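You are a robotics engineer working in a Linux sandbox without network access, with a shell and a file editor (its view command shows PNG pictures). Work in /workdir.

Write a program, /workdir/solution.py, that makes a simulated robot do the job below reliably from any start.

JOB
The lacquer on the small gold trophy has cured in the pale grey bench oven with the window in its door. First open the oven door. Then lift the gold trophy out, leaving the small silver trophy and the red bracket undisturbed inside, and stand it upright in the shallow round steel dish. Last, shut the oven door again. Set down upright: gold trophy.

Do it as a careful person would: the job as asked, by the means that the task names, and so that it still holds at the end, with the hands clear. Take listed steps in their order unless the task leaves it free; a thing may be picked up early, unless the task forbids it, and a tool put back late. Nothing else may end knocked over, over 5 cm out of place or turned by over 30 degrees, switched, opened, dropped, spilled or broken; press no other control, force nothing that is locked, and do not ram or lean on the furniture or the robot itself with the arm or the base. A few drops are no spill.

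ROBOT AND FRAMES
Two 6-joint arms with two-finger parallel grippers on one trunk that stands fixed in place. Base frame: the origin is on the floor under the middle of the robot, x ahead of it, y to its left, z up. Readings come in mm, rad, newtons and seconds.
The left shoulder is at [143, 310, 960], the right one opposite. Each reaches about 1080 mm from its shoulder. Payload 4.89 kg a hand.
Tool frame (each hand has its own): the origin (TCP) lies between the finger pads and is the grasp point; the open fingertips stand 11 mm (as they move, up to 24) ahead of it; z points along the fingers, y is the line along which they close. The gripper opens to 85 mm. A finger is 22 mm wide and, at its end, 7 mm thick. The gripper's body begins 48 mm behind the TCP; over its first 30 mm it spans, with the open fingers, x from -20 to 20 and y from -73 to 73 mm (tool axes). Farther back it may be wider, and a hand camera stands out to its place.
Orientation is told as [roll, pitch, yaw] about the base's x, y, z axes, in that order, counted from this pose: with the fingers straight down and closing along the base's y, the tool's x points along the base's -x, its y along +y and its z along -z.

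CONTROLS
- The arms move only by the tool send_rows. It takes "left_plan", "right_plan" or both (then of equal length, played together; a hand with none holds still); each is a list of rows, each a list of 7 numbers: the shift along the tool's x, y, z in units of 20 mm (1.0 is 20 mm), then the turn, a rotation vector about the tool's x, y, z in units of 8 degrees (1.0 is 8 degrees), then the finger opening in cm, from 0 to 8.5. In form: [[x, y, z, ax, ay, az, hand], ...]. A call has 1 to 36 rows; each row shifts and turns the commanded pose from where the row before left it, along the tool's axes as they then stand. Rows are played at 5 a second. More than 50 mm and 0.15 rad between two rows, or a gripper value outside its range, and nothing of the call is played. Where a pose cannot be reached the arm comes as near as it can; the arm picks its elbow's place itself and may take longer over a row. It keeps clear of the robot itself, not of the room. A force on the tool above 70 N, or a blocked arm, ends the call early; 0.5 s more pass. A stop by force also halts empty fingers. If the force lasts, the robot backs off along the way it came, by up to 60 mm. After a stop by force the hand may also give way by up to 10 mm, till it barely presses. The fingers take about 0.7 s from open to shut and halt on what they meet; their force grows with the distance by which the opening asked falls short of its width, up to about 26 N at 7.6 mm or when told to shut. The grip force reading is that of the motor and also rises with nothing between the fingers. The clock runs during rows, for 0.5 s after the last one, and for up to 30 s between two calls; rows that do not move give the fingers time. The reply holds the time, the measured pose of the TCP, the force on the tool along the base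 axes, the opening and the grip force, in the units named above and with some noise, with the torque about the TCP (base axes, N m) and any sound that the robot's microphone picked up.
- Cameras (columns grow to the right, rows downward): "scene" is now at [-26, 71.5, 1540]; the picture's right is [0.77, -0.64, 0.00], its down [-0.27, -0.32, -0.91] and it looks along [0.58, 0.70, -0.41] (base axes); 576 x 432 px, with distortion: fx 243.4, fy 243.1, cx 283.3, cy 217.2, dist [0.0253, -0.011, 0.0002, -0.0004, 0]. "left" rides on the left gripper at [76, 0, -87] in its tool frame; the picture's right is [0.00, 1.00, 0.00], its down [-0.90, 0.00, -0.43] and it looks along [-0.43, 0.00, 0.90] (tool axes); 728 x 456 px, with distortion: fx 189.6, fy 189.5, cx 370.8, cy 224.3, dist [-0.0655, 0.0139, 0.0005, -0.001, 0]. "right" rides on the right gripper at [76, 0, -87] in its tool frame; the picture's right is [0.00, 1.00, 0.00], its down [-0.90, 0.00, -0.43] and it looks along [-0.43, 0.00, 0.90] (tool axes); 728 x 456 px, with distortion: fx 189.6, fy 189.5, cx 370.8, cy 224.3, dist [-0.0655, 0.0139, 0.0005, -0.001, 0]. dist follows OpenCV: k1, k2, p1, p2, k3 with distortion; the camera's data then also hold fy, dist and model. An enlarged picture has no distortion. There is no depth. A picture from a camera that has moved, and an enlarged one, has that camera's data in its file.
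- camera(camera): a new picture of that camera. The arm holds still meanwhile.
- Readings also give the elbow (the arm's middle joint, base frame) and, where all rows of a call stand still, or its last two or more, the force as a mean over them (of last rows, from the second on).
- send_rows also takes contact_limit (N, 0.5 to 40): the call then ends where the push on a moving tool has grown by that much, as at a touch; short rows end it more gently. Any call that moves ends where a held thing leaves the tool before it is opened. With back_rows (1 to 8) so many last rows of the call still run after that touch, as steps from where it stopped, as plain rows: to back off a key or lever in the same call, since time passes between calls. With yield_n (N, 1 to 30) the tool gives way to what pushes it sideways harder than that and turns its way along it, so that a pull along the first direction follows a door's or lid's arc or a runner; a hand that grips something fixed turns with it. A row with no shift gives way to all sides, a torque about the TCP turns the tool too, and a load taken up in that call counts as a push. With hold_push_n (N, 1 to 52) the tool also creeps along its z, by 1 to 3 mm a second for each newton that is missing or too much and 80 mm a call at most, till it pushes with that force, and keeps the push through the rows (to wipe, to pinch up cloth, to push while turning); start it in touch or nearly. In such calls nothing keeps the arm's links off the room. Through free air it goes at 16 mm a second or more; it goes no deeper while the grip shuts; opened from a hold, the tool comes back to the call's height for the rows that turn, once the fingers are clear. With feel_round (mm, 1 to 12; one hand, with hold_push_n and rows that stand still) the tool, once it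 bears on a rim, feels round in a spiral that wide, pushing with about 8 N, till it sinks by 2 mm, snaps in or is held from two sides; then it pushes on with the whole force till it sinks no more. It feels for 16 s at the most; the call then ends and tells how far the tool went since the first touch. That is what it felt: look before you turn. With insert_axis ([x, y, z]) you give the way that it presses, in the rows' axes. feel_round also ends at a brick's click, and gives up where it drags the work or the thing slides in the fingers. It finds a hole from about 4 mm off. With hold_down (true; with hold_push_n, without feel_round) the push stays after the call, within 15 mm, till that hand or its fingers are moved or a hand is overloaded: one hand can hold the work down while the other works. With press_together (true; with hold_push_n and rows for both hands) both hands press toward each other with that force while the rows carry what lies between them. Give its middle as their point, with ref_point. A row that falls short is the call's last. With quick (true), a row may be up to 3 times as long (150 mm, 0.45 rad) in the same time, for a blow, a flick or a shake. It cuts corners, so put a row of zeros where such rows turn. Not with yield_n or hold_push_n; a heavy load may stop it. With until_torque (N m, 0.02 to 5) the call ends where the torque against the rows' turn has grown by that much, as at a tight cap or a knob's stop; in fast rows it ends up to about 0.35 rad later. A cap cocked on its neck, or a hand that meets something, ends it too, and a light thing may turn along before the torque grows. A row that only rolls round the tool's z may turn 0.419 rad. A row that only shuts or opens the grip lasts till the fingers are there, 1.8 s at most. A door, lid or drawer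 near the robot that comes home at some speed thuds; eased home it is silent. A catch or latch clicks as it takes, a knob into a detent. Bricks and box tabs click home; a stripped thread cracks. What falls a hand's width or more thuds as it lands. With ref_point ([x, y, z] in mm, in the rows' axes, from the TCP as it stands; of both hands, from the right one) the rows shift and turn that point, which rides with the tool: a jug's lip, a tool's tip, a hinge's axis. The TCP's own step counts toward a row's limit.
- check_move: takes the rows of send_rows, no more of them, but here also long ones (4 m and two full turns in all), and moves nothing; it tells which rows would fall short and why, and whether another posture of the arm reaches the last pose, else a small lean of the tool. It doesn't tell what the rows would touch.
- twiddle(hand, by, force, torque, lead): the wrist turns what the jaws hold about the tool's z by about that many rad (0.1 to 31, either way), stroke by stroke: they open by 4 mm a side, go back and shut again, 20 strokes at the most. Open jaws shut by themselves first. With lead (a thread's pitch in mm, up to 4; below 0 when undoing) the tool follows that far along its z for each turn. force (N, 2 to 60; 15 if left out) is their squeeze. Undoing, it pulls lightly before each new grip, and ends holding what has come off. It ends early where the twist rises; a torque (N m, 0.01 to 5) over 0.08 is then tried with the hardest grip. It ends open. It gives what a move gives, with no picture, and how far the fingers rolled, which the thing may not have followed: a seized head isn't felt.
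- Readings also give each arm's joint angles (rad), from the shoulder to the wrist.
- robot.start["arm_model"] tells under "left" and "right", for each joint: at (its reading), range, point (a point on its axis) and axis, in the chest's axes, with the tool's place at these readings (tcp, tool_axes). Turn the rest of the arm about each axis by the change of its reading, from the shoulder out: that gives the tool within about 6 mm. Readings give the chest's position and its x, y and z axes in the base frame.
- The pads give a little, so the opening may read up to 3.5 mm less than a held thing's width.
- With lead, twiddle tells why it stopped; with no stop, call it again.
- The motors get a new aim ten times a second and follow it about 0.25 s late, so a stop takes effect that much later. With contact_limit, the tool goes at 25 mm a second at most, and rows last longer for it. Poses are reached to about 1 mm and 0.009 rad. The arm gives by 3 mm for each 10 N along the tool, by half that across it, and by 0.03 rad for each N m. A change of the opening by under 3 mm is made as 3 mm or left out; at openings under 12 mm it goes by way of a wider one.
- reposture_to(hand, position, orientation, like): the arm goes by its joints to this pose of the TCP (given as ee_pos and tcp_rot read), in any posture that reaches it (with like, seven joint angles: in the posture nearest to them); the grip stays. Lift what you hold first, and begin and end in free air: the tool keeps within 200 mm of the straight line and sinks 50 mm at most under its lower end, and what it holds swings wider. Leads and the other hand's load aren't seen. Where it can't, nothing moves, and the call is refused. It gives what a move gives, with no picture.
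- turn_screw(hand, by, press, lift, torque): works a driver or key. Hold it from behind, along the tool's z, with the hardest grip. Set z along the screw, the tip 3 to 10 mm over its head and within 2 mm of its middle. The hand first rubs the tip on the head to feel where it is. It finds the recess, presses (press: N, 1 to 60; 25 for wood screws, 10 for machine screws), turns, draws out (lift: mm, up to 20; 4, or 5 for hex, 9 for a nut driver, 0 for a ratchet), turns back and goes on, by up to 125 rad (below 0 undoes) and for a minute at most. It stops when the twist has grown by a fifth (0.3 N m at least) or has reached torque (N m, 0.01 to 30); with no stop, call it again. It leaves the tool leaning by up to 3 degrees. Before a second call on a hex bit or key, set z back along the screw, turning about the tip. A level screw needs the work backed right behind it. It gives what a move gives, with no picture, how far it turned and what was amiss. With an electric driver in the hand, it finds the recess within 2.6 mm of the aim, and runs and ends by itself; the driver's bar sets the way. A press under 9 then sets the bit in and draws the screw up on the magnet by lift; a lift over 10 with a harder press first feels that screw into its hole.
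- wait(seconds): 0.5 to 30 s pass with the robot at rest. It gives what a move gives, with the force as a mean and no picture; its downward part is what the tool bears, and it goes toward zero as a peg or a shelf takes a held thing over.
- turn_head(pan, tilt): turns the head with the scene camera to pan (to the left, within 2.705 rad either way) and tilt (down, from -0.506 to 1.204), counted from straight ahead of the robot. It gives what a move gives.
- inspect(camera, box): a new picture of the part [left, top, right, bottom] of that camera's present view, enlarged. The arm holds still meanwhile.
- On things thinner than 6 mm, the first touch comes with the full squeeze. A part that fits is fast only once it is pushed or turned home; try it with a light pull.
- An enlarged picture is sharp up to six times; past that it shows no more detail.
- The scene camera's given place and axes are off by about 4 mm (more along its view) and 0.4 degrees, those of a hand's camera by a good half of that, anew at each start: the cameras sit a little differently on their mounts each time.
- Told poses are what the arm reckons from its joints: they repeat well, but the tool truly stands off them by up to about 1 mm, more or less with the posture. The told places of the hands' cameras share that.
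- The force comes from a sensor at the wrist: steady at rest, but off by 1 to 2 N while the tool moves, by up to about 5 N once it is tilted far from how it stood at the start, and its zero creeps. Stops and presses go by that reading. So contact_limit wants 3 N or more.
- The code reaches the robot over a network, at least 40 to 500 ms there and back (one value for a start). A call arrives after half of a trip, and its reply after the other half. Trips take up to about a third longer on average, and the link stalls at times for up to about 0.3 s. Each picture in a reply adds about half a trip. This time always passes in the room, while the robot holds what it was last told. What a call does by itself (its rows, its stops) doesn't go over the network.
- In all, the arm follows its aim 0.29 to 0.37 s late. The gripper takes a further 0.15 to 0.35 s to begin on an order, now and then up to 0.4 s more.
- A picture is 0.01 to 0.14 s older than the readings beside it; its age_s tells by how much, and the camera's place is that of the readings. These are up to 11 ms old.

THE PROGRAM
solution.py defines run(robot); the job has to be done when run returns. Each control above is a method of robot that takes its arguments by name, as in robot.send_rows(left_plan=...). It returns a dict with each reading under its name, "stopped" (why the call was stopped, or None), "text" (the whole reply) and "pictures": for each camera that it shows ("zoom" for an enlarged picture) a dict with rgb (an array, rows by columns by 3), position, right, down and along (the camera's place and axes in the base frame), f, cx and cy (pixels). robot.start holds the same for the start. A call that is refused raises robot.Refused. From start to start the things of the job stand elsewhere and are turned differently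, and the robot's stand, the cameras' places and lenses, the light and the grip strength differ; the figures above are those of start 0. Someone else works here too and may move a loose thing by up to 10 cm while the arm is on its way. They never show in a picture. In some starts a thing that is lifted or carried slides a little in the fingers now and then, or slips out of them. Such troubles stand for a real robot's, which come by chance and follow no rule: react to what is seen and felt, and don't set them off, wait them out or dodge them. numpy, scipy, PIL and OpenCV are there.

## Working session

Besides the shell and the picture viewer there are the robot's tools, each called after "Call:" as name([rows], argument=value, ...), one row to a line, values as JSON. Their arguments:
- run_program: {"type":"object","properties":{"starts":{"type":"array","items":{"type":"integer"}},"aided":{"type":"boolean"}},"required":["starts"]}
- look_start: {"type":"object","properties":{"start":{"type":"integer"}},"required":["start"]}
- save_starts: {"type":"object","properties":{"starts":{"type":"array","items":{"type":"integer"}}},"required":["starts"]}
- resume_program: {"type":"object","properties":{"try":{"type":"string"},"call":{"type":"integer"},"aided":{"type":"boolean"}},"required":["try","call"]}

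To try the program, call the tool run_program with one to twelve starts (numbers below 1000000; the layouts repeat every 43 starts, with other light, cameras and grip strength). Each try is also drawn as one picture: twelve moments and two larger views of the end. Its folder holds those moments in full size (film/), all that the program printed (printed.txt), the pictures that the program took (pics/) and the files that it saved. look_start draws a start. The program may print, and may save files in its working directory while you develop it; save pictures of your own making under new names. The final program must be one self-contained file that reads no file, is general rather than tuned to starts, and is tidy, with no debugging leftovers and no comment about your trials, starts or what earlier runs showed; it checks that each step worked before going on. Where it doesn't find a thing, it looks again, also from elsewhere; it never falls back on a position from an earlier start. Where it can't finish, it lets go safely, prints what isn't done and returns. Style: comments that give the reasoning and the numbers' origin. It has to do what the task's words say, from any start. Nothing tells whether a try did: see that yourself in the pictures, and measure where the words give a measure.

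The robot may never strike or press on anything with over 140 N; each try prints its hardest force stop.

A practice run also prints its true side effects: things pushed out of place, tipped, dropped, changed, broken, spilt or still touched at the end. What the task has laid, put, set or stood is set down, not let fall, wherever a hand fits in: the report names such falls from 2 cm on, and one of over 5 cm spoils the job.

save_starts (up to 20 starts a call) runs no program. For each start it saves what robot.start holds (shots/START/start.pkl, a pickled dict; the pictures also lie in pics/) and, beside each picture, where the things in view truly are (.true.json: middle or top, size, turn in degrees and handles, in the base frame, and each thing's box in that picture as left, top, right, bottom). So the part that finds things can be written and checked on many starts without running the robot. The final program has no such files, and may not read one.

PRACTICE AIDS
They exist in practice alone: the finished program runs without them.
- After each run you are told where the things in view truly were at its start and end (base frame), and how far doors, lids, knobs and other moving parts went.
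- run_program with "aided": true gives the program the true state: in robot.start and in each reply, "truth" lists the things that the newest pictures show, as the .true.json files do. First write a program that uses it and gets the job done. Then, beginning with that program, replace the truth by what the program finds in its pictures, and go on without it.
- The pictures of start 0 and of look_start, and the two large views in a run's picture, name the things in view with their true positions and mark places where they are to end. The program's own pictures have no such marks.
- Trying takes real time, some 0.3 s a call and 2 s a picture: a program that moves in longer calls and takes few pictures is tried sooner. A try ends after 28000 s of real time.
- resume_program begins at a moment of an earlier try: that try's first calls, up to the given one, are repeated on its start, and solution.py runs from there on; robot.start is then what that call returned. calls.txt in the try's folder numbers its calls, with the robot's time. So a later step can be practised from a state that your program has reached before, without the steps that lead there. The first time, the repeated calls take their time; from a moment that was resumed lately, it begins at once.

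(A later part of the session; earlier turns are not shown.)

```bash
cd /workdir; sed -n '/> survey/,$p' runs/049_start1034/log.txt | grep -v look | cut -c1-220 | head -70
```

```text
> survey
    find_path ends [78.2 36.8] [131 144] n18 room 36.8 0.1s
  #30 92s l send n17  [-119.2 -252.5  232.8] F [0.1, -1.5, 1.6] w 30.1  
    find_path ends [36.8 36.6] [144  98] n18 room 35.3 0.3s
  #33 100s l send n32  [-196.4  -52.6  274.1] F [0.7, -1.5, 1.1] w 30.1  
    find_path ends [36.6 78.2] [ 98 131] n13 room 36.6 0.1s
  #36 103s l send n12  [-304.3   11.5  471.7] F [0.1, -1.6, 1.6] w 30.1  
    find_path ends [78.2 78.7] [131 131] n16 room 59.0 0.1s
  #37 107s r send n15  [ -91.9 -362.4  272.1] F [-2.4, -1.3, -0.2] w 85.2  
    find_path ends [78.7 35.3] [131 131] n16 room 35.3 0.1s
  #40 114s r send n30  [-150.7 -166.2  288.2] F [-1.5, -1.4, -0.5] w 85.2  
    find_path ends [35.3 78.2] [131 131] n19 room 35.3 0.2s
  #43 120s r send n18  [-304.1 -531.8  471. ] F [-1.6, -0.2, -0.7] w 85.2  
    fit_oven 0.92 0.0s
    fit_trophy [238.7 -63.   96. ] plain 0.33 0.2s
    fit_trophy [151.8 -74.9 112.3] ax[1.00 -0.02 0.05] plain 0.10 0.2s
    fit_trophy [244.1 -60.4  94.2] ax[-0.03 -0.02 1.00] plain 0.34 0.2s
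    spot_gold [238.7 -63.   96. ] plain 0.33 4.9s
    fit_trophy [ 109.7 -255.6   96. ] plain 0.25 0.2s
    fit_trophy [238.6 -63.   96. ] plain 0.33 0.2s
< survey cpu 8s True gold [238.6 -63.   96. ] true mid [237.2 -62.2 148.5] silver [ 109.7 -255.6   96. ] [ 110.2 -254.2  148.5] bracket [ 99.2 -86.1   2.8]
> find_dish
    spot_dish [ -74.3 -474.1    4. ] 0.1s
< find_dish cpu 0s None dish [ -74.3 -474.1    4. ] [array([ -71.7, -474.3,   13.5])]
    plan_fetch PLAN None None 29.1s
> survey
    find_path ends [78.2 35.6] [131 144] n17 room 35.6 0.2s
  #46 160s l send n16  [-126.  -245.6  236.7] F [0.1, -0.9, 0.9] w 30.1  
    find_path ends [35.6 36.9] [144  44] n17 room 34.4 0.6s
  #49 167s l send n28  [-188.9  -52.8  304.7] F [0.8, -1.0, 0.4] w 30.1  
    find_path ends [36.9 78.2] [ 44 131] n12 room 36.9 0.2s
  #52 171s l send n11  [-303.4   12.7  471.9] F [0.0, -1.1, 1.6] w 30.1  
    find_path ends [78.2 80. ] [131 131] n16 room 59.0 0.1s
  #53 174s r send n15  [ -86.5 -363.6  272.9] F [-2.1, -1.0, 0.5] w 85.2  
    find_path ends [80.  35.1] [131 131] n17 room 35.1 0.2s
  #56 182s r send n31  [-156.5 -159.7  295.6] F [-1.3, -0.7, -0.4] w 85.2  
    find_path ends [35.1 78.2] [131 131] n19 room 35.1 0.2s
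  #59 187s r send n18  [-304.6 -531.3  470.6] F [-1.3, 0.0, -0.7] w 85.2  
    fit_oven 0.91 0.1s
    fit_trophy [238.9 -62.8  96. ] plain 0.34 0.2s
    fit_trophy [154.2 -75.8 112.3] ax[1.00 -0.01 0.05] plain 0.11 0.2s
    fit_trophy [242.1 -60.8  94.9] ax[-0.02 -0.03 1.00] plain 0.35 0.2s
    spot_gold [238.9 -62.8  96. ] plain 0.34 4.5s
    fit_trophy [ 109.7 -255.6   96. ] plain 0.27 0.2s
    fit_trophy [238.8 -62.9  96. ] plain 0.34 0.2s
< survey cpu 8s True gold [238.8 -62.9  96. ] true mid [237.3 -62.3 148.6] silver [ 109.7 -255.6   96. ] [ 110.3 -254.3  148.6] bracket [ 99.2 -86.    2.8]
> find_dish
    spot_dish [ -74.  -474.2    4. ] 0.1s
< find_dish cpu 0s None dish [ -74.  -474.2    4. ] [array([ -71.7, -474.2,   13.6])]
    plan_fetch PLAN None None 26.8s
> swing_door
  #62 223s l send n3  [-303.5   12.3  471.7] F [-0.4, -1.1, 2.0] w 30.1  
    find_path ends [78.2  4. ] [131  37] n34 room 4.0 1.9s
  #63 232s l send n29  [-296.2  154.2  185.7] F [2.2, 1.0, -1.4] w 30.1  
  #64 233s l send n4 cl9 [-299.6  140.8  183.1] F [1.7, 0.8, -1.3] w 30.1  
>> follow_dish
    spot_dish [ -74.4 -473.9    4. ] 0.0s
<< follow_dish cpu 0s True dish [ -74.4 -473.9    4. ] [array([ -71.7, -474.2,   13.6])]
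  #66 235s l send n3  [-300.5  140.4  183.2] F [-0.1, 1.6, -1.3] w 9.6  
  #67 259s l send n36 cl30 [ -87.7 -319.4  183.3] F [0.8, 3.3, 5.2] w 9.6  
  #68 261s l send n2 cl30 [ -64.1 -325.   183.5] F [0.3, 2.8, 4.8] w 9.6  
  #69 263s l send n8  [ -33.4 -329.3  183.4] F [3.1, 1.2, 4.2] w 9.6  heard: click
  #70 266s l send n3  [ -33.3 -329.3  183.4] F [-0.2, -0.1, 1.7] w 30.1  
    find_path ends [ 4.  78.2] [ 36 131] n26 room 4.0 1.2s
  #71 268s l send n2 cl9 [ -43.  -329.7  184.5] F [0.2, -0.4, 1.6] w 30.1  
  #72 273s l send n23  [-303.1   12.8  472.5] F [-0.5, -1.2, 1.4] w 30.1  
    spot_door 0.17188733853924698 0.1s
< swing_door cpu 3s door 0.0 clicks 1
END cpu 84 s, 73 calls
```

```bash
cd /workdir; sed -n '/> survey/,$p' runs/049_start1035/log.txt | grep -v look | cut -c1-220 | sed -n 8,150p
```

```text
    find_path ends [78.2 79.3] [131   3] n18 room 56.4 0.1s
  #32 101s r send n17  [ -86.1 -362.4  272.7] F [3.1, 0.7, 3.3] w 85.2  
    find_path ends [79.3 35.9] [  3 144] n18 room 35.9 0.1s
  #35 109s r send n33  [-154.5 -137.3  268.9] F [3.7, 1.5, 2.2] w 85.2  
    find_path ends [35.9 78.2] [144 131] n21 room 35.9 0.2s
  #38 115s r send n20  [-404.8 -531.6  470.8] F [3.4, 2.3, 1.8] w 85.2  
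    fit_oven 0.91 0.0s
    fit_trophy [ 74.1 -86.2  96. ] plain 0.46 0.2s
    fit_trophy [  47.9 -110.9  112.3] ax[0.84 0.54 0.05] plain 0.17 0.2s
    fit_trophy [ 74.3 -85.8  95.5] ax[0.01 -0.00 1.00] plain 0.46 0.2s
    spot_gold [ 74.1 -86.2  96. ] plain 0.46 4.5s
    fit_trophy [  68.  -165.3   96. ] plain 0.25 0.2s
    fit_trophy [ 74.2 -86.2  96. ] plain 0.46 0.2s
< survey cpu 7s True gold [ 74.2 -86.2  96. ] true mid [ 74.1 -86.  147.8] silver [  68.  -165.3   96. ] [  68.9 -165.   147.8] bracket [ 169.1 -274.7    3.6]
> find_dish
    spot_dish [ -98.4 -651.2    4. ] 0.1s
< find_dish cpu 0s None dish [ -98.4 -651.2    4. ] [array([ -97.5, -651.6,   12.8])]
OPTION R u y 19 p 33 r  -4 h100 s12 w67
    find_path ends [78.2  6.4] [131  17] n31 room 6.4 1.4s
    find_path ends [ 9.  18.4] [154 173] n44 room 9.0 2.2s
    plan_fetch PLAN R u y 19 p 33 r  -4 h100 s12 w67 [ -98.4 -651.2    4. ] 37.3s
> pick_up
  #41 153s r send n3  [-404.7 -530.7  470.9] F [3.4, 2.4, 1.8] w 67.2  
    find_path ends [78.2  6.4] [131  17] n30 room 6.4 1.2s
  #42 158s r send n16  [-121.4 -232.9  289.8] F [2.9, 1.1, 2.3] w 67.2  
>> check_others
    fit_trophy [  66.2 -164.7   96. ] plain 0.24 0.0s
>> check_gold
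    fit_trophy [ 71.3 -86.7  96. ] plain 0.44 0.0s
    fit_trophy [ 73.7 -86.3  96. ] plain 0.44 0.2s
<< check_gold cpu 0s None gold [ 73.7 -86.3  96. ] true mid [ 74.1 -86.  147.8]
    find_path ends [72.6  6.3] [131   9] n16 room 6.3 0.9s
  #45 162s r send n5  [ -37.6 -139.9  244.3] F [2.8, 1.0, 2.9] w 67.2  
>> check_gold
    fit_trophy [ 72.7 -86.3  96. ] plain 0.43 0.0s
    fit_trophy [ 73.5 -86.3  96. ] plain 0.44 0.2s
<< check_gold cpu 0s None gold [ 73.5 -86.3  96. ] true mid [ 74.1 -86.  147.8]
    find_path ends [60.1  6.3] [3 9] n12 room 6.3 0.8s
  #47 165s r send n4  [  13.7 -103.6  231.2] F [2.3, 0.6, 2.7] w 67.2  
>> check_gold
    fit_trophy [ 71.  -87.1  96. ] plain 0.39 0.0s
    fit_trophy [ 73.4 -86.3  96. ] plain 0.43 0.3s
<< check_gold cpu 0s None gold [ 73.4 -86.3  96. ] true mid [ 74.1 -86.  147.8]
    find_path ends [25.8  6.3] [1 9] n11 room 6.3 0.8s
  #49 168s r send n7  [ 50.3 -93.3 219.6] F [2.4, 0.6, 2.3] w 67.2  
  #50 170s r send n3 cl9 [ 63.5 -89.6 203.7] F [2.0, 1.0, 2.9] w 67.2  
  #51 172s r send n3  [ 63.3 -89.5 203.3] F [2.5, 0.7, 2.7] w 45.2  
  #52 174s r send n4 cl9 [ 60.  -89.5 212.9] F [2.8, 1.0, -1.0] w 45.2  
> put_down
>> carry
    find_path ends [ 9.  18.4] [ 45 173] n44 room 9.0 1.9s
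  #53 181s r send n35  [ -72.6 -267.1  143.7] F [2.7, 1.8, 2.0] w 13.6 STOP stopped in row 25 (right hand): the held thing left the tool; the commanded pose is now the measured one 
  #54 183s r send n3  [ -72.6 -267.1  143.8] F [2.6, 1.8, 2.6] w 0.0  
<< carry TROUBLE the gold trophy slipped out of the fingers
< put_down TROUBLE the gold trophy slipped out of the fingers
> search_bench
    find_path ends [19.  78.2] [  0 131] n21 room 19.0 1.0s
  #55 188s r send n20  [-406.1 -530.3  469.7] F [3.4, 2.2, 1.9] w 0.0  
  #56 190s r repo n0  [-405.5 -530.   471.1] F [3.3, 2.2, 1.3] w 0.0  
    find_path ends [78.2 52.2] [131 145] n20 room 52.2 0.2s
  #58 195s r send n19  [ -63.7 -218.6  300.8] F [0.2, 1.3, 0.2] w 0.0  
    find_path ends [52.2 75.4] [145   3] n11 room 52.2 0.1s
  #60 198s r send n10  [ -69.1 -315.6  302.8] F [0.8, 0.7, 0.9] w 0.0  
    fit_trophy [ -73.2 -167.1    0. ] plain 0.12 0.1s
    fit_trophy [ -55.5 -184.2   16.3] ax[-0.43 0.90 0.05] plain 0.38 0.1s
    fit_trophy [ -53.8 -182.8   13.7] ax[-0.47 0.88 0.11] plain 0.38 0.1s
    spot_gold [ -55.5 -184.2   16.3] ax[-0.43 0.90 0.05] plain 0.38 4.0s
    find_path ends [75.4 78.2] [  3 131] n18 room 57.4 0.1s
  #62 206s r send n17  [-405.9 -530.8  469.7] F [3.5, 2.6, 2.1] w 0.0  
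    find_path ends [78.2 36. ] [131  98] n17 room 36.0 0.2s
  #64 211s l send n16  [-147.7  -99.7  251.5] F [1.6, 0.9, 0.0] w 29.9  
    find_path ends [36.  38.2] [ 98 139] n14 room 36.0 0.2s
  #66 215s l send n13  [-128.4 -183.6  214. ] F [1.4, 1.6, -0.6] w 29.9  
    fit_trophy [ -73.4 -167.1    0. ] plain 0.11 0.2s
    fit_trophy [ -54.6 -183.6   16.3] ax[-0.43 0.90 0.05] plain 0.40 0.2s
    fit_trophy [ -55.7 -184.1   17.6] ax[-0.42 0.91 0.04] plain 0.40 0.2s
    spot_gold [ -54.6 -183.6   16.3] ax[-0.43 0.90 0.05] plain 0.40 4.4s
< search_bench cpu 11s True gold [ -54.6 -183.6   16.3] ax[-0.43 0.90 0.05] true mid [ -77.  -136.6   18.8]
> find_dish
    find_path ends [38.2 78.2] [139 131] n18 room 38.2 0.2s
  #68 224s l send n17  [-404.1   12.8  468.4] F [3.6, 1.9, -0.7] w 29.9  
    spot_dish [ -98.4 -651.2    4. ] 0.1s
< find_dish cpu 0s None dish [ -98.4 -651.2    4. ] [array([ -97.5, -651.6,   12.8])]
OPTION R u y  4 p  7 r 179 h 62 s 9 w63
    find_path ends [78.2  6.8] [131 145] n32 room 6.8 1.4s
    find_path ends [ 9.4 18.4] [145 173] n76 room 9.4 1.8s
    plan_fetch PLAN R u y  4 p  7 r 179 h 62 s 9 w63 [ -98.4 -651.2    4. ] 14.6s
> pick_up
  #70 241s r send n3  [-405.8 -530.6  469.8] F [3.1, 2.2, 2.1] w 63.2  
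    find_path ends [78.2  6.8] [131 145] n31 room 6.8 1.3s
  #71 246s r send n17  [-168.5 -267.6  198.4] F [-0.1, 0.4, -0.1] w 63.2  
>> check_gold
    fit_trophy [ -55.9 -183.2   16.3] ax[-0.43 0.90 0.05] plain 0.43 0.0s
    fit_trophy [ -54.7 -183.6   16.3] ax[-0.43 0.90 0.05] plain 0.40 0.3s
<< check_gold cpu 0s None gold [ -54.7 -183.6   16.3] ax[-0.43 0.90 0.05] true mid [ -77.  -136.6   18.8]
    find_path ends [79.   6.8] [131 145] n14 room 6.8 1.0s
  #73 250s r send n5  [-109.7 -191.2  127. ] F [-0.8, 0.2, 0.2] w 63.2  
>> check_gold
    fit_trophy [ -56.6 -183.6   16.3] ax[-0.40 0.91 0.05] plain 0.41 0.0s
    fit_trophy [ -54.9 -183.6   16.3] ax[-0.43 0.90 0.05] plain 0.39 0.3s
<< check_gold cpu 0s None gold [ -54.9 -183.6   16.3] ax[-0.43 0.90 0.05] true mid [ -77.  -136.6   18.8]
    find_path ends [76.   7.1] [  0 145] n13 room 5.4 0.8s
  #75 252s r send n2  [ -89.7 -162.2   92.2] F [-0.4, -0.4, -0.4] w 63.2  
>> check_gold
    fit_trophy [ -56.7 -184.4   16.3] ax[-0.38 0.92 0.05] plain 0.34 0.0s
    fit_trophy [ -55.1 -183.6   16.3] ax[-0.43 0.90 0.05] plain 0.38 0.4s
<< check_gold cpu 0s None gold [ -55.1 -183.6   16.3] ax[-0.43 0.90 0.05] true mid [ -77.  -136.6   18.8]
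    find_path ends [39.1  7. ] [  0 145] n10 room 7.0 0.8s
  #77 256s r send n9  [ -82.8 -127.4   28.1] F [-0.3, -0.3, 0.0] w 63.2  
  #78 258s r send n3  [ -82.7 -127.4   28.6] F [0.0, 0.0, 0.3] w 37.6  
  #79 260s r send n5 cl9 [ -85.3 -129.4   41.8] F [-0.5, 0.1, -3.3] w 37.6  
  #80 262s r send n6  [ -88.6 -132.5   58.3] F [-0.4, -0.1, -3.3] w 37.6  
>> check_hold
    fit_hold R u y  4 p  7 r 179 h 62 s10 w38 plain 0.33 2.0s
<< check_hold cpu 2s R u y  4 p  7 r 179 h 62 s10 w38 held [ -61.  -189.    44.9] ax[-0.44 0.90 0.05] mid [ -83.6 -142.3   47.4] true [ -84.1 -142.6   48.8]
> put_down
>> carry
    find_path ends [ 9.1 18.4] [145 173] n76 room 9.1 1.5s
  #83 274s r send n36  [ -69.7 -216.2   82.1] F [1.6, 0.8, -1.3] w 37.6  
  #84 281s r send n31  [-108.8 -508.   102.1] F [4.4, 1.2, 0.2] w 44.9  
>>> check_hold
    fit_hold R u y  4 p  9 r 176 h 66 s14 w38 plain 0.11 1.7s
<<< check_hold cpu 2s R u y  4 p  7 r 179 h 62 s10 w38 held [-101.4 -501.4   38.5] ax[0.00 0.01 1.00] mid [-101.3 -501.1   90.5] true [-109.1 -510.5   56.8]
>>> follow_dish
    spot_dish None 0.1s
<<< follow_dish cpu 0s False dish [ -98.4 -651.2    4. ] [array([ -97.5, -651.6,   12.8])]
    find_path ends [17.6 18.4] [173 173] n10 room 15.7 0.1s
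  #87 286s r send n9  [-108.5 -655.9  100. ] F [4.3, 2.1, 0.3] w 44.9  
>>> check_hold
    fit_hold R u y  4 p -0 r 179 h 58 s 8 w38 plain 0.13 1.7s
<<< check_hold cpu 2s R u y  4 p  7 r 179 h 62 s10 w38 held [ -99.5 -651.1   36.4] ax[-0.00 0.00 1.00] mid [ -99.5 -651.    88.4] true [-109.5 -657.5   54.8]
>>> follow_dish
    spot_dish None 0.1s
<<< follow_dish cpu 0s False dish [ -98.4 -651.2    4. ] [array([ -90.7, -728.6,   12.8])]
>> lower
  #90 wait [3.2, 1.3, -1.0] [4.1, 2.1, 0.2]
  #91 291s r send n27 cl3 [-108.6 -655.8   99. ] F [4.7, 1.6, 2.4] w 44.9 STOP stopped in row 2 (right hand): the force on the tool changed by as much as was asked; the commanded pose now lies on the row's line, as far a
  #92 292s r send n3  [-108.6 -655.8   99. ] F [4.6, 1.7, 2.5] w 44.9  
  #93 wait [3.1, 1.6, -1.1] [4.7, 2.2, 2.7]
<< lower cpu 0s True
  #94 294s r send n1  [-107.4 -656.9   99.7] F [4.3, 1.8, 0.2] w 44.9  
>> carry
>>> check_hold
```

```bash
cd /workdir; cat dev/src/4_sight.py
```

```text
# ---------------------------------------------------------------------------
# Pictures.  A thing is found by laying its known shape over the pictures and
# asking where its edges and colours fit.  Only differences between the
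# logarithms of colours are used, so light and colour cast matter little.
# ---------------------------------------------------------------------------

class Camera:
    """A camera as it is told: its place, its axes (right, down, along) and its lens."""

    def __init__(self, picture):
        self.position = np.array(picture["position"], float)
        self.axes = np.c_[picture["right"], picture["down"], picture["along"]]
        self.focal = np.array([picture["f"], picture.get("fy", picture["f"])])
        self.centre = np.array([picture["cx"], picture["cy"]])
        self.size = np.array(picture["rgb"].shape[1::-1])
        self.bend = picture.get("dist", (0, 0))[:2]

    def pixels(self, points):
        local = (points - self.position) @ self.axes
        flat = np.clip(local[:, :2] / np.maximum(local[:, 2:], 1), -2.2, 2.2)
        square = np.minimum((flat ** 2).sum(1, keepdims=True), 4)
        return self.centre + self.focal * flat * (1 + self.bend[0] * square + self.bend[1] * square ** 2)

    def shows(self, points):
        return (np.abs(self.pixels(points) / self.size - 0.5) < 0.5).all()

    def box_round(self, points):
        """The part of the picture that shows these points, as [left, top, right, bottom]."""
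        pixels = self.pixels(points)
        low, high = np.clip([pixels.min(0), pixels.max(0)], 0, self.size)
        span = self.size * np.clip(((high - low) / self.size).max(), 1 / 6, 1)  # sharp up to six times
        corner = np.clip((low + high - span) / 2, 0, self.size - span)
        return [int(value) for value in (*corner, *(corner + span))]


class View:
    """An enlarged picture, asked about points of the oven's frame.

    mount: how far the camera truly sits off its told place (shift, then turn, in
    its own axes).  It and the room are shared, and get better as pictures come in.
    """
    CELL = 6  # pixels to a cell of the map of what is hidden

    def __init__(self, name, picture, mount, room):
        self.name, self.told, self.mount, self.room = name, Camera(picture), mount, room
        self.door = room.door
        self.rgb = cv2.GaussianBlur(picture["rgb"].astype(np.float32), (0, 0), 0.8)
        cells = np.dstack(np.meshgrid(*(np.arange(self.CELL / 2, n + self.CELL, self.CELL) for n in self.told.size)))
        self.rays = unit(np.dstack([(cells - self.told.centre) / self.told.focal, np.ones(cells.shape[:2])]))
        self.free = np.full(cells.shape[:2], np.inf)  # how far one can see along each ray

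    @property
    def eye(self):
        return self.room.to_oven(self.told.position + self.told.axes @ self.mount[:3])

    @property
    def axes(self):
        return turn_z(-self.room.yaw) @ self.told.axes @ Rotation.from_rotvec(self.mount[3:]).as_matrix()

    def behind(self, screens):
        """The same view with these balls in the way."""
        view = copy.copy(self)
        view.free = self.free.copy()
        for centre, radius in zip((screens[:, :3] - self.eye) @ self.axes, screens[:, 3]):
            if np.linalg.norm(centre) > radius + 18:  # the nearer ones are the camera's own housing
                along = self.rays @ centre
                hit = (along > 0) & (centre @ centre - along ** 2 < radius ** 2)
                view.free[hit] = np.minimum(view.free[hit], along[hit])
        return view

    def mind_oven(self):
        """Let the oven and its door hide what is well behind them, though not their own edges."""
        for frame, boxes in ((np.eye(3), CASE_BOXES), (turn_z(-self.door), DOOR_BOXES)):
            eye, rays = self.eye @ frame, self.rays @ self.axes.T @ frame + 1e-9
            for box in boxes:
                near, far = np.sort((np.array(box)[:, None, None] - eye) / rays, axis=0)
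                enter, leave = near.max(-1), far.min(-1)
                self.free = np.where((0 < enter) & (enter < leave), np.minimum(self.free, enter + 35), self.free)

    def sample(self, points):
        """The colours at these points, and whether the points can be seen."""
        x, y, z = np.float32(self.axes.T) @ np.float32(points - self.eye).reshape(-1, 3).T
        (fx, fy), (cx, cy), (width, height) = np.float32([self.told.focal, self.told.centre, self.told.size])
        u = np.clip(cx + fx * x / np.maximum(z, 1e-3), 0, width - 1)
        v = np.clip(cy + fy * y / np.maximum(z, 1e-3), 0, height - 1)
        seen = (u > 1) & (u < width - 2) & (v > 1) & (v < height - 2)
        seen &= x * x + y * y + z * z < self.free[v.astype(int) // self.CELL, u.astype(int) // self.CELL] ** 2
        maps = (np.resize(part, (len(part) // 1024 + 1, 1024)) for part in (u, v))  # remap wants short rows
        colours = cv2.remap(self.rgb, *maps, cv2.INTER_LINEAR).reshape(-1, 3)[:len(u)]
        return colours.reshape(points.shape), seen.reshape(points.shape[:-1])

    def tones(self, points):
        """As sample, in logarithms; the 15 keeps the grain of dark parts from counting."""
        colours, seen = self.sample(points)
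        return np.log(colours + 15), seen


def lightness(tones):
    return tones @ np.float32([0.33, 0.34, 0.33])


def yellowness(tones):
    return tones @ np.float32([0.5, 0.5, -1])


def redness(tones):
    return tones @ np.float32([1, -1, 0])


def difference(a, b):
    """How unlike two tones are; a very strong edge counts little more than a plain one."""
    distance = np.sqrt((a - b) ** 2 @ np.float32([0.33, 0.34, 0.33]))
    return distance / (0.75 + 1.5 * distance)


def search(merit, axes, tries=4):
    """The best few places on a grid, well apart, each bettered within its cell."""
    values = grid(*axes)
    merits = np.concatenate([merit(part) for part in np.array_split(values, len(values) // 1000 + 1)])
    steps = np.array([np.ptp(axis[:2]) for axis in axes])
    found = []
    for _ in range(tries):
        best = values[merits.argmax()]
        found.append(evolve(merit, best - steps, best + steps, 100, 3))
        merits[(np.abs(values - best) <= 2.5 * steps).all(1)] = -np.inf
    return [values for values, _ in sorted(found, key=lambda pair: -pair[1])]


def placed(points, places):
    """A shape's points for each of many places [x, y, z, turn about z]."""
    x, y, z, angle = places.T[..., None]
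    c, s = np.cos(angle), np.sin(angle)
    return np.stack([x + c * points[:, 0] - s * points[:, 1], y + s * points[:, 0] + c * points[:, 1],
                     z + points[:, 2]], -1)


# -- the oven and the cameras' mounts ----------------------------------------

def rectangle(left, right, bottom, top, x, deeper, inset):
    corners = np.array([(x, left, bottom), (x, left, top), (x, right, top), (x, right, bottom)])
    sides = zip(corners, np.roll(corners, -1, 0))
    return [(a + inset * unit(b - a), b - inset * unit(b - a), deeper) for a, b in sides]


# Straight edges between pale and dark, measured in pictures to about 0.5 mm: from,
# to (the dark is on the right), and how much deeper in x the edge lies when seen
# from its dark side, which shows the window's reveal, for one.
PANEL_EDGES = rectangle(-386, -483.2, 266, 302.8, 27.3, -2, 4) + [((27.5, -385, 17.7), (27.5, -500, 17.7), 0)]
DOOR_EDGES = rectangle(-55, -303.2, 72.5, 275.9, 0, 22.8, 18) + [((-1.4, -10, 19.5), (-1.4, -350, 19.5), 0)]
MOUTH_EDGES = [((28, -30.8, 110), (28, -30.8, 290), 2), ((25.7, -40, 301), (25.7, -320, 301), 0),
               ((28.4, -329.3, 290), (28.4, -329.3, 110), 2.3), ((49.7, -60, 91.3), (49.7, -300, 91.3), 0)]
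# The same for one wide open finger and the palm, in the tool's frame; the other side is its mirror.
FINGER_EDGES = [((12, 43.4, 5), (12, 43.4, -23), 0), ((-10, 42.3, -15), (-10, 42.3, 5), 0),
                ((-7, 42.4, 10.5), (9, 42.4, 10.5), 0), ((12, 43.4, -27.1), (12, 46.9, -27.1), 0),
                ((12, 6, -49.5), (12, 13, -49.5), 0), ((12, 52, -4), (12, 52, -21), 0)]
FINGER_EDGES += [(np.multiply(b, (1, -1, 1)), np.multiply(a, (1, -1, 1)), 0) for a, b, _ in FINGER_EDGES]
BUTTONS = np.array([(15.0, -410, 60), (15, -460, 60)])  # green, red

# How far off the cameras are said to be, split over the axes.
MOUNT_ERRORS = {"scene": (2.3, 2.3, 5, 0.004, 0.004, 0.004),
                "left": (1.4, 1.4, 3.3, 0.0025, 0.0025, 0.0025), "right": (1.4, 1.4, 3.3, 0.0025, 0.0025, 0.0025)}


def edge_points(edges, eye, spacing=12):
    """Points along straight edges, each with the direction across the line of sight toward the dark."""
    points, normals = [], []
    for start, end, deeper in edges:
        along = np.subtract(end, start)
        line = np.linspace(start, end, int(np.linalg.norm(along) / spacing) + 2)
        line[:, 0] += deeper * (np.cross(along, (-1, 0, 0)) @ (eye - start) > 0)
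        points.append(line)
        normals.append(unit(np.cross(along, eye - line)))
    return np.vstack(points), np.vstack(normals)


def spot_oven(view):
    """The rough place [x, y, z, yaw] of the shut oven in the frame of the view's room, or None."""
    points, normals = (part[::3] for part in edge_points(PANEL_EDGES + DOOR_EDGES, np.array([-800, -250, 600])))

    def merit(places, gap=14):
        (paint, seen), (dark, seen_too), (buttons, lit) = (
            view.tones(placed(part, places)) for part in (points - gap * normals, points + gap * normals, BUTTONS))
        seen &= seen_too
        white = (paint * seen[..., None]).sum(1, keepdims=True) / (seen.sum(1)[:, None, None] + 1e-6)
        steps = np.clip(lightness(paint - dark), -0.3, 0.7) - 0.5 * np.abs(paint - white).max(-1)
        signals = np.clip(redness(buttons - white) * (-1, 1), -0.2, 0.6)
        return (steps * seen).mean(1) + 0.4 * (signals * lit).mean(1)

    # Anywhere at bench height within the arms' reach, turned more or less toward the robot.
    yaws = np.arange(-1.3, 1.4, 0.2)
    rough = search(merit, [np.arange(200, 1200, 20), np.arange(-1000, 1300, 20), [BENCH_TOP], yaws])
    scope = np.array([50, 50, 0, 0.2])
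    place, worth = max((evolve(lambda places: merit(places, 6), near - scope, near + scope) for near in rough[:2]),
                       key=lambda pair: pair[1])
    return place if worth > 0.33 else None  # the oven in full view is worth 0.85, clutter up to 0.25


def edge_offsets(view, points, normals, reach):
    """How far along its normal each edge from pale to dark is found, and how sure that is (0 to 1)."""
    steps = np.linspace(-reach, reach, 33)
    colours, seen = view.sample(points[:, None] + steps[:, None] * normals[:, None])
    grey = colours.mean(-1)
    drops = (grey[:, :-4] - grey[:, 4:]) / (grey.mean(1, keepdims=True) + 10) * (1 - 0.5 * (steps[2:-2] / reach) ** 2)
    best = 1 + drops[:, 1:-1].argmax(1)
    a, b, c = (drops[np.arange(len(points)), best + k] for k in (-1, 0, 1))
    between = np.clip(0.5 * (a - c) / np.minimum(a - 2 * b + c, -1e-9), -1, 1)  # the top of a parabola
    clear = seen.all(1) & (b >= np.maximum(np.maximum(a, c), 0.08))
    return steps[best + 2] + between * (steps[1] - steps[0]), clear * np.minimum(b / 0.3, 1), seen.all(1)


def fit_oven(room, mounts, views, finger_views, reaches):
    """Better the oven's place and the cameras' mounts together, from the edges in all these views.

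    finger_views: views of a hand's own open fingers, each with the tool's position
    and axes.  Returns the share of the oven's edges in view that fit in the end.
    """
    spread = np.r_[1000, 1000, 0.7, 1, np.concatenate([MOUNT_ERRORS[name] for name in mounts])]
    for reach in reaches:
        sights = []  # view, points, normals, whether they move with the oven
        for view, position, axes in finger_views:
            position, axes = room.to_oven(position), turn_z(-room.yaw) @ axes
            points, normals = edge_points(FINGER_EDGES, (view.eye - position) @ axes, 4)
            sights.append((view, position + points @ axes.T, normals @ axes.T, False))
        sights += [(view, *edge_points(PANEL_EDGES + (MOUTH_EDGES if view.door else DOOR_EDGES), view.eye), True)
                   for view in views]
        rows, offsets, weights, counted = [], [], [], []
        for view, points, normals, on_oven in sights:
            offset, sure, seen = edge_offsets(view, points, normals, reach if on_oven else reach / 2)
            by_oven = np.c_[normals, np.cross(points, normals)[:, 2]] * on_oven
            by_mount = -np.c_[normals @ view.axes, np.cross(points - view.eye, normals) @ view.axes]
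            rows.append(np.hstack([by_oven] + [by_mount * (name == view.name) for name in mounts]))
            offsets.append(offset)
            weights.append(sure / (2.0 if on_oven else 0.6) ** 2)  # the oven's edges share the arm's own error
            counted.append(seen & on_oven)
        rows, offsets, weights, counted = map(np.concatenate, (rows, offsets, weights, counted))
        now = np.r_[0, 0, room.origin[2] - BENCH_TOP, 0, np.concatenate(list(mounts.values()))]
        change = np.zeros(len(now))
        for _ in range(5):  # least squares, with less and less trust in what does not fit
            trust = weights / (1 + ((offsets - rows @ change) / (reach / 4)) ** 2)
            change = np.linalg.solve(rows.T @ (trust[:, None] * rows) + np.diag(spread ** -2.0),
                                     rows.T @ (trust * offsets) - now / spread ** 2)
        room.origin, room.yaw = room.to_base(change[:3]), room.yaw + change[3]
        for mount, part in zip(mounts.values(), change[4:].reshape(-1, 6)):
            mount += part
    fits = (np.abs(offsets - rows @ change) < 1.5) & (weights > 0)
    return (fits & counted).sum() / max(counted.sum(), 1)


# -- the loose things ----------------------------------------------------------

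def rim_outline(centres, axes, radius, angles, eye):
    """Points of circles, at angles from their far side, with outward directions across the line of sight."""
    away = (centres - eye)[:, None]
    sideways = unit(np.cross(axes[:, None], away))
    far = np.cross(sideways, axes[:, None])
    c, s = np.cos(angles)[..., None], np.sin(angles)[..., None]
    outward = c * far + s * sideways
    normals = unit(np.cross(c * sideways - s * far, away + radius * outward))
    return centres[:, None] + radius * outward, normals * np.sign(dot(normals, outward))[..., None]


def trophy_profile():
    """Radius, height and the outward normal's two parts, along a trophy's foot, stem, knob and cup."""
    corners = np.array([(13.4, 18), (4.8, 26), (3.7, 42), (8.3, 48), (3.4, 56), (14.8, 67), (21.3, 85), (23.2, 104)])
    return np.array([(*(a + (b - a) * (k + 0.5) / count), *(unit(b - a)[::-1] * (1, -1)))
                     for a, b, count in zip(corners, corners[1:], (2, 3, 1, 1, 2, 3, 3)) for k in range(count)]).T


PROFILE = trophy_profile()
CUP = 75.0  # about where the trophy's outline has its middle
SHELF_AREA = ((55, 335), (-310, -45))
# How plainly a trophy shows: the gold one 0.3 to 0.6, the silver one about 0.2, an empty place under 0.1.
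PLAIN, FAINT = 0.2, 0.1


def trophy_outline(feet, axes, eye):
    """The outline of trophies as seen from eye: points, outward directions, and which points count."""
    radius, height, outward, upward = PROFILE
    toward = eye - feet
    rise = dot(toward, axes)[:, None]
    across = toward - rise * axes
    distance = np.linalg.norm(across, axis=1, keepdims=True)
    near, sideways = (across / distance)[:, None], np.cross(axes, across / distance)[:, None]
    # The line of sight grazes a cone where its normal is square to it.
    cosine = (outward * radius - upward * (rise - height)) / (outward * distance)
    grazed = np.abs(cosine) < 0.85
    cosine = np.clip(cosine, -1, 1)[..., None]
    points, normals = [], []
    for side in (1, -1):
        radial = cosine * near + side * np.sqrt(1 - cosine ** 2) * sideways
        points.append(feet[:, None] + height[:, None] * axes[:, None] + radius[:, None] * radial)
        normals.append(outward[:, None] * radial + upward[:, None] * axes[:, None])
    # Of the cup's rim the far side is the outline, or from below the near side.
    # From above, the foot's near side stands out against the block.
    counted = [grazed, grazed]
    for level, size, turn, shows in ((TROPHY_HEIGHT, RIM_RADIUS, np.pi * (rise < TROPHY_HEIGHT), True),
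                                     (height[0] - 2, 13.4, np.pi, rise > 0.3 * distance)):
        circle = rim_outline(feet + level * axes, axes, size, turn + np.linspace(-0.9, 0.9, 4), eye)
        points, normals = points + [circle[0]], normals + [circle[1]]
        counted.append(np.broadcast_to(shows, circle[0].shape[:2]))
    return np.hstack(points), np.hstack(normals), np.hstack(counted)


def edge_fit(view, points, normals, gap):
    """For each point: how much more the picture changes across the outline than beside it.

    Also the tones just inside and outside, and whether the point is in view.
    """
    (inside, seen), (outside, seen_too), (beyond, _) = (view.tones(points + k * gap * normals) for k in (-1, 1, 3))
    return difference(inside, outside) - 0.7 * difference(outside, beyond), inside, outside, seen & seen_too


def trophy_fit(views, feet, axes, gap, golden=True):
    """How well trophies fit, summed over the views, and how many whole views of them that makes."""
    fit = shown = 0
    axes = np.broadcast_to(axes, feet.shape)
    for view in views:
        points, normals, counted = trophy_outline(feet, axes, view.eye)
        worth, inside, outside, seen = edge_fit(view, points, normals, gap)
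        if golden:
            worth = worth + 0.6 * np.clip(yellowness(inside - outside), -0.3, 0.5)
        fit, shown = fit + (worth * seen * counted).mean(1), shown + (seen * counted).mean(1)
    return fit, shown


def fit_trophy(views, trophy, shift, turn, golden=True):
    """Move a trophy by up to shift along each axis and turn about each, till it fits best.

    Returns it with how plainly it shows, which is little where it is mostly hidden.
    """
    def moved(changes):
        axes = Rotation.from_rotvec(changes[..., 3:]).apply(trophy.axis) if np.any(turn) else trophy.axis
        return trophy.foot + changes[..., :3] + CUP * (trophy.axis - axes), axes

    def merit(changes, gap):  # what the pictures leave open stays as it was
        return trophy_fit(views, *moved(changes), gap, golden)[0] - 0.004 * ((changes / (scope + 1e-6)) ** 2).sum(1)

    scope = np.r_[np.broadcast_to(shift, 3), np.broadcast_to(turn, 3)]
    rough, _ = evolve(lambda changes: merit(changes, 3.5), -scope, scope, 500, 9)
    near = np.minimum(scope, [4, 4, 4, 0.08, 0.08, 0.08])
    best, _ = evolve(lambda changes: merit(changes, 1.3), rough - near, rough + near, 200, 8)
    fit, shown = trophy_fit(views, *moved(best[None]), 1.3, golden)
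    return Trophy(*moved(best)), fit[0] / max(shown[0], 0.7)


def is_gone(views, trophy, golden=True):
    """Whether the place of a trophy is mostly in view, and the trophy is not there."""
    _, (shown,) = trophy_fit(views, trophy.foot[None], trophy.axis[None], 1.3)
    return shown > 0.55 and fit_trophy(views, trophy, (8, 8, 0), 0, golden)[1] < (PLAIN if golden else FAINT)


def fit_hold(views, room, grasp, pose, swing, narrowing):
    """How the trophy, taken with this grasp, now sits in a hand at pose, and how plainly that shows.

    It can swing by up to swing about the line that joins the pads, and slide down to its rim.  If it rides
    up, the fingers show that by narrowing: by 1 mm for each 7, besides the 1.5 by which the pads creep.
    """
    position, axes = room.to_oven(pose[:3]), turn_z(-room.yaw) @ tool_axes(grasp.posture, pose)

    def slid(changes):  # of pitch, roll, height and short, and sideways for the errors of arm and camera
        return Grasp(grasp.posture, grasp.yaw, *(np.array(grasp[2:6]) + changes[..., :4]).T, grasp.opening)

    def fit(changes):
        feet, ups = in_hand(slid(changes))
        feet[:, 1] += changes[:, 4]
        return trophy_fit(views, position + feet @ axes.T, ups @ axes.T, 1.2)

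    def merit(changes):  # a great change has to gain about 0.1, twice what fits differ by chance
        return fit(changes)[0] - 0.03 * np.log1p(((changes / (0.11, 0.09, 9, 7, 3.3)) ** 2).sum(1))

    scope, count = np.array([0.15, 0.05, 11, 18, 1.5]), int(swing / 0.18)
    slides = np.arange(4 - 7 * max(narrowing - 1.5, 0), max(115 - grasp.height, 5), 18)
    middles = grid(0.18 * np.arange(-count, count + 1), [0], slides, [0], [0])
    best, _ = max((evolve(merit, near - scope, near + scope, 500, 9) for near in middles), key=lambda pair: pair[1])
    worth, shown = fit(best[None])
    return slid(best), worth[0] / max(shown[0], 0.7)


def hidden_by(trophy, views):
    """The same views, knowing what a trophy hides, if there is one."""
    if trophy is None:
        return views
    screens = np.array([(*(trophy.foot + height * trophy.axis), radius)
                        for height, radius in ((92, 27), (75, 23), (50, 13), (33, 10), (12, 24))])
    return [view.behind(screens) for view in views]


def golden_look(views, feet, axes):
    """How much the colours speak for the gold trophy: a cup yellower than what is round it, and a white block."""
    heights, offsets = np.array([(72, 11), (84, 15), (96, 17), (84, 42), (9, 7), (9, 36)]).T[..., None]
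    worth = 0
    for view in views:
        sideways = unit(np.cross(axes, view.eye - feet))[:, None]
        for side in (1, -1):
            tones, seen = view.tones(feet[:, None] + heights * axes[:, None] + side * offsets * sideways)
            yellow, white = yellowness(tones), lightness(tones) - yellowness(tones)
            cup = np.clip(yellow[:, :3] - np.maximum(yellow[:, 3:4], 0.45), 0, 0.4) * seen[:, :3]  # wood has 0.5
            block = np.clip(white[:, 4] - white[:, 5], 0, 0.6) * seen[:, 4]
            worth = worth + (cup.mean(1) + 0.25 * block) / 2
    return worth


def spot_trophy(views, room, area, levels, tilts, golden=True):
    """The best fit of a trophy whose cup is within an area, as from fit_trophy.

    It rests at one of these levels with one of these tilts, and is not sought where the room has something else.
    """
    def laid(places):
        axes = leaning(places[:, 3], places[:, 4])
        return resting(places[:, :3], axes, CUP), axes

    def merit(places):
        feet, axes = laid(places)
        taken = room.distance(room.to_base(feet + 85 * axes)[:, None])[:, 0] < 12
        fit, _ = trophy_fit(views, feet, axes, 0.6 * step, golden)
        return fit + golden * golden_look(views, feet, axes) - 9 * taken

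    step, headings = (8, np.arange(0, 2 * np.pi, 0.25)) if any(tilts) else (5, [0])
    rough = search(merit, [np.arange(*area[0], step), np.arange(*area[1], step), levels, headings, tilts], tries=8)
    trophy = Trophy(*(part[0] for part in laid(rough[0][None])))
    return fit_trophy(views, trophy, *(trophy.play * [[6], [0.15]]), golden)


def box_edges(low, high, count):
    """Points on the twelve edges of a box, each with the edge's direction and the way out of the box."""
    middle, half = np.add(low, high) / 2, np.subtract(high, low) / 2
    found = []
    for along in np.eye(3):
        for out in grid(*[[0] if k else [-1, 1] for k in along]):
            found += [(middle + half * (out + share * along), along, out) for share in np.linspace(-0.7, 0.7, count)]
    return np.array(found).transpose(1, 0, 2)


def box_outline(edges, places, eye):
    """Such edges for many places: their points, outward directions across the line of sight, and which are outline."""
    points, along, out = placed(edges[0], places), *(placed(part, places * [0, 0, 0, 1]) for part in edges[1:])
    toward = unit(eye - points)
    normals = unit(np.cross(along, toward))
    side = dot(normals, out)
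    return points, normals * np.sign(side)[..., None], np.abs(side) > 1  # one face shows, the other does not


# The bracket is an angle plate, 80 by 40 mm and 45 mm tall.
BRACKET_EDGES = np.hstack([box_edges((-40, -20, 0), (40, 20, 5), 2), box_edges((-40, -20, 5), (-35, 20, 45), 2)])
BRACKET_BODY = np.r_[grid([-20, 0, 30], [-10, 10], [4]), grid([-37], [-10, 10], [18, 36])]


def pink(view, points):
    """How much these points have the bracket's colour (0 to 1), and whether they can be seen."""
    tones, seen = view.tones(points)
    return np.clip(4 * (redness(tones) - 0.4 * yellowness(tones) - 0.1), 0, 1), seen  # gold and wood are yellower


def bracket_is_gone(view, bracket):
    colour, seen = pink(view, placed(BRACKET_BODY, np.insert(bracket, 2, SHELF)[None]))
    return seen.mean() > 0.55 and colour[seen].mean() < 0.3


def spot_bracket(views):
    """The bracket's [x, y, turn] on the shelf, or None."""
    def filled(places):
        return np.mean([np.multiply(*pink(view, placed(BRACKET_BODY, places))).mean(1) for view in views], axis=0)

    def outlined(places, gap):
        worth = 0.5 * filled(places)
        for view in views:
            points, normals, counted = box_outline(BRACKET_EDGES, places, view.eye)
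            (inside, seen), (outside, seen_too) = (pink(view, points + k * gap * normals) for k in (-1, 1))
            worth = worth + 2 * ((inside - outside) * (seen & seen_too & counted)).mean(1) / len(views)
        return worth

    anywhere = [np.arange(*SHELF_AREA[0], 12), np.arange(*SHELF_AREA[1], 12), [SHELF], np.arange(0, 6.3, 0.4)]
    place = search(filled, anywhere)[0]
    near = [np.arange(-42, 43, 7) + place[0], np.arange(-42, 43, 7) + place[1], [SHELF], np.arange(0, 6.3, 0.25)]
    place, scope = search(lambda places: outlined(places, 4), near)[0], np.array([6, 6, 0, 0.15])
    place, worth = evolve(lambda places: outlined(places, 1.5), place - scope, place + scope, 150, 5)
    return place[[0, 1, 3]] if worth > 0.3 else None  # it is worth 0.6 to 1


def spot_gold(views, room, area, level):
    """As spot_trophy for the gold one, standing, lying or leaning; its plainness is 0 where the colours are wrong."""
    def spot(*where):
        gold, plainness = spot_trophy(views, room, *where)
        feet, axes = gold.foot[None], gold.axis[None]
        golden = golden_look(views, feet, axes)[0] / max(trophy_fit(views, feet, axes, 1.3)[1][0], 0.7)
        return gold, plainness * (golden > 0.2)  # the gold trophy has 0.5, the silver one up to 0.1

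    plain = max((spot(area, [level], [tilt]) for tilt in (0, LYING_TILT)), key=lambda pair: pair[1])
    cup = plain[0].foot + CUP * plain[0].axis
    leant = spot(cup[:2, None] + (-32, 33), [level, level + 12], np.arange(0.35, 2.0, 0.2))
    # With more play a shape always fits a little better, so leaning has to make a real difference.
    return leant if leant[1] > plain[1] + 0.05 and np.linalg.norm(leant[0].foot - plain[0].foot) > 10 else plain


def spot_shelf(views, room):
    """The gold trophy, the silver one and the bracket on the shelf; None for any that does not show."""
    clear = replace(room, gold=None, silver=None, bracket=None)
    gold, plainness = spot_gold(views, clear, SHELF_AREA, SHELF)
    if plainness > FAINT:
        clear.gold = gold
    rest = hidden_by(clear.gold, views)
    silver, plainness = spot_trophy(rest, clear, SHELF_AREA, [SHELF], [0], golden=False)
    if plainness < FAINT:
        return clear.gold, None, None
    if clear.gold:
        clear.gold, _ = fit_trophy(hidden_by(silver, views), gold, *(gold.play * [[5], [0.1]]))
    return clear.gold, silver, spot_bracket(hidden_by(silver, rest))


DOOR_PARTS = [((0, -55, 19), (23, -2, 330)), ((0, -358, 19), (23, -303, 330)), ((0, -303, 19), (23, -55, 72.5)),
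              ((0, -303, 276), (23, -55, 330)), ((-39, -334, 135), (-31, -326, 230))]  # stiles, rails, handle


def spot_door(view):
    """The door's angle to about 0.02, by the outline of its frame and its handle; None if it is mostly hidden."""
    edges = np.hstack([box_edges(*box, 5) for box in DOOR_PARTS])
    angles = np.arange(0, DOOR_STOP, 0.003)
    points, normals, counted = box_outline(edges, np.c_[np.zeros((len(angles), 3)), -angles], view.eye)
    fit, _, _, seen = edge_fit(view, points, normals, 2.5)
    worth = (fit * (seen & counted)).sum(1) / counted.sum(1)
    return angles[worth.argmax()] if worth.max() > 0.11 else None  # in full view it is worth 0.15, clutter 0.08


def spot_dish(views, area):
    """The middle of the dish's floor within an area, or None.  Its rim parts grey steel from yellow wood."""
    def fit(places, gap):
        centres, total, shown = np.c_[places, np.full(len(places), DISH_HEIGHT - 1)], 0, 0
        for view in views:
            rim = rim_outline(centres, UP[None], DISH_RADIUS, np.arange(0, 6.2, 0.26), view.eye)
            worth, inside, outside, seen = edge_fit(view, *rim, gap)
            total = total + ((worth + np.clip(yellowness(outside - inside), -0.2, 0.3)) * seen).mean(1)
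            shown = shown + seen.mean(1)
        return total / np.maximum(shown, 0.8)

    rough = search(lambda places: fit(places, 6), [np.arange(*area[0], 8), np.arange(*area[1], 8)])
    found = [evolve(lambda places: fit(places, 2.5), near - 7, near + 7, 60, 4) for near in rough]
    place, worth = max(found, key=lambda pair: pair[1])
    return np.r_[place, DISH_FLOOR] if worth > 0.33 else None  # it is worth 0.45 to 0.6, other things up to 0.27
```

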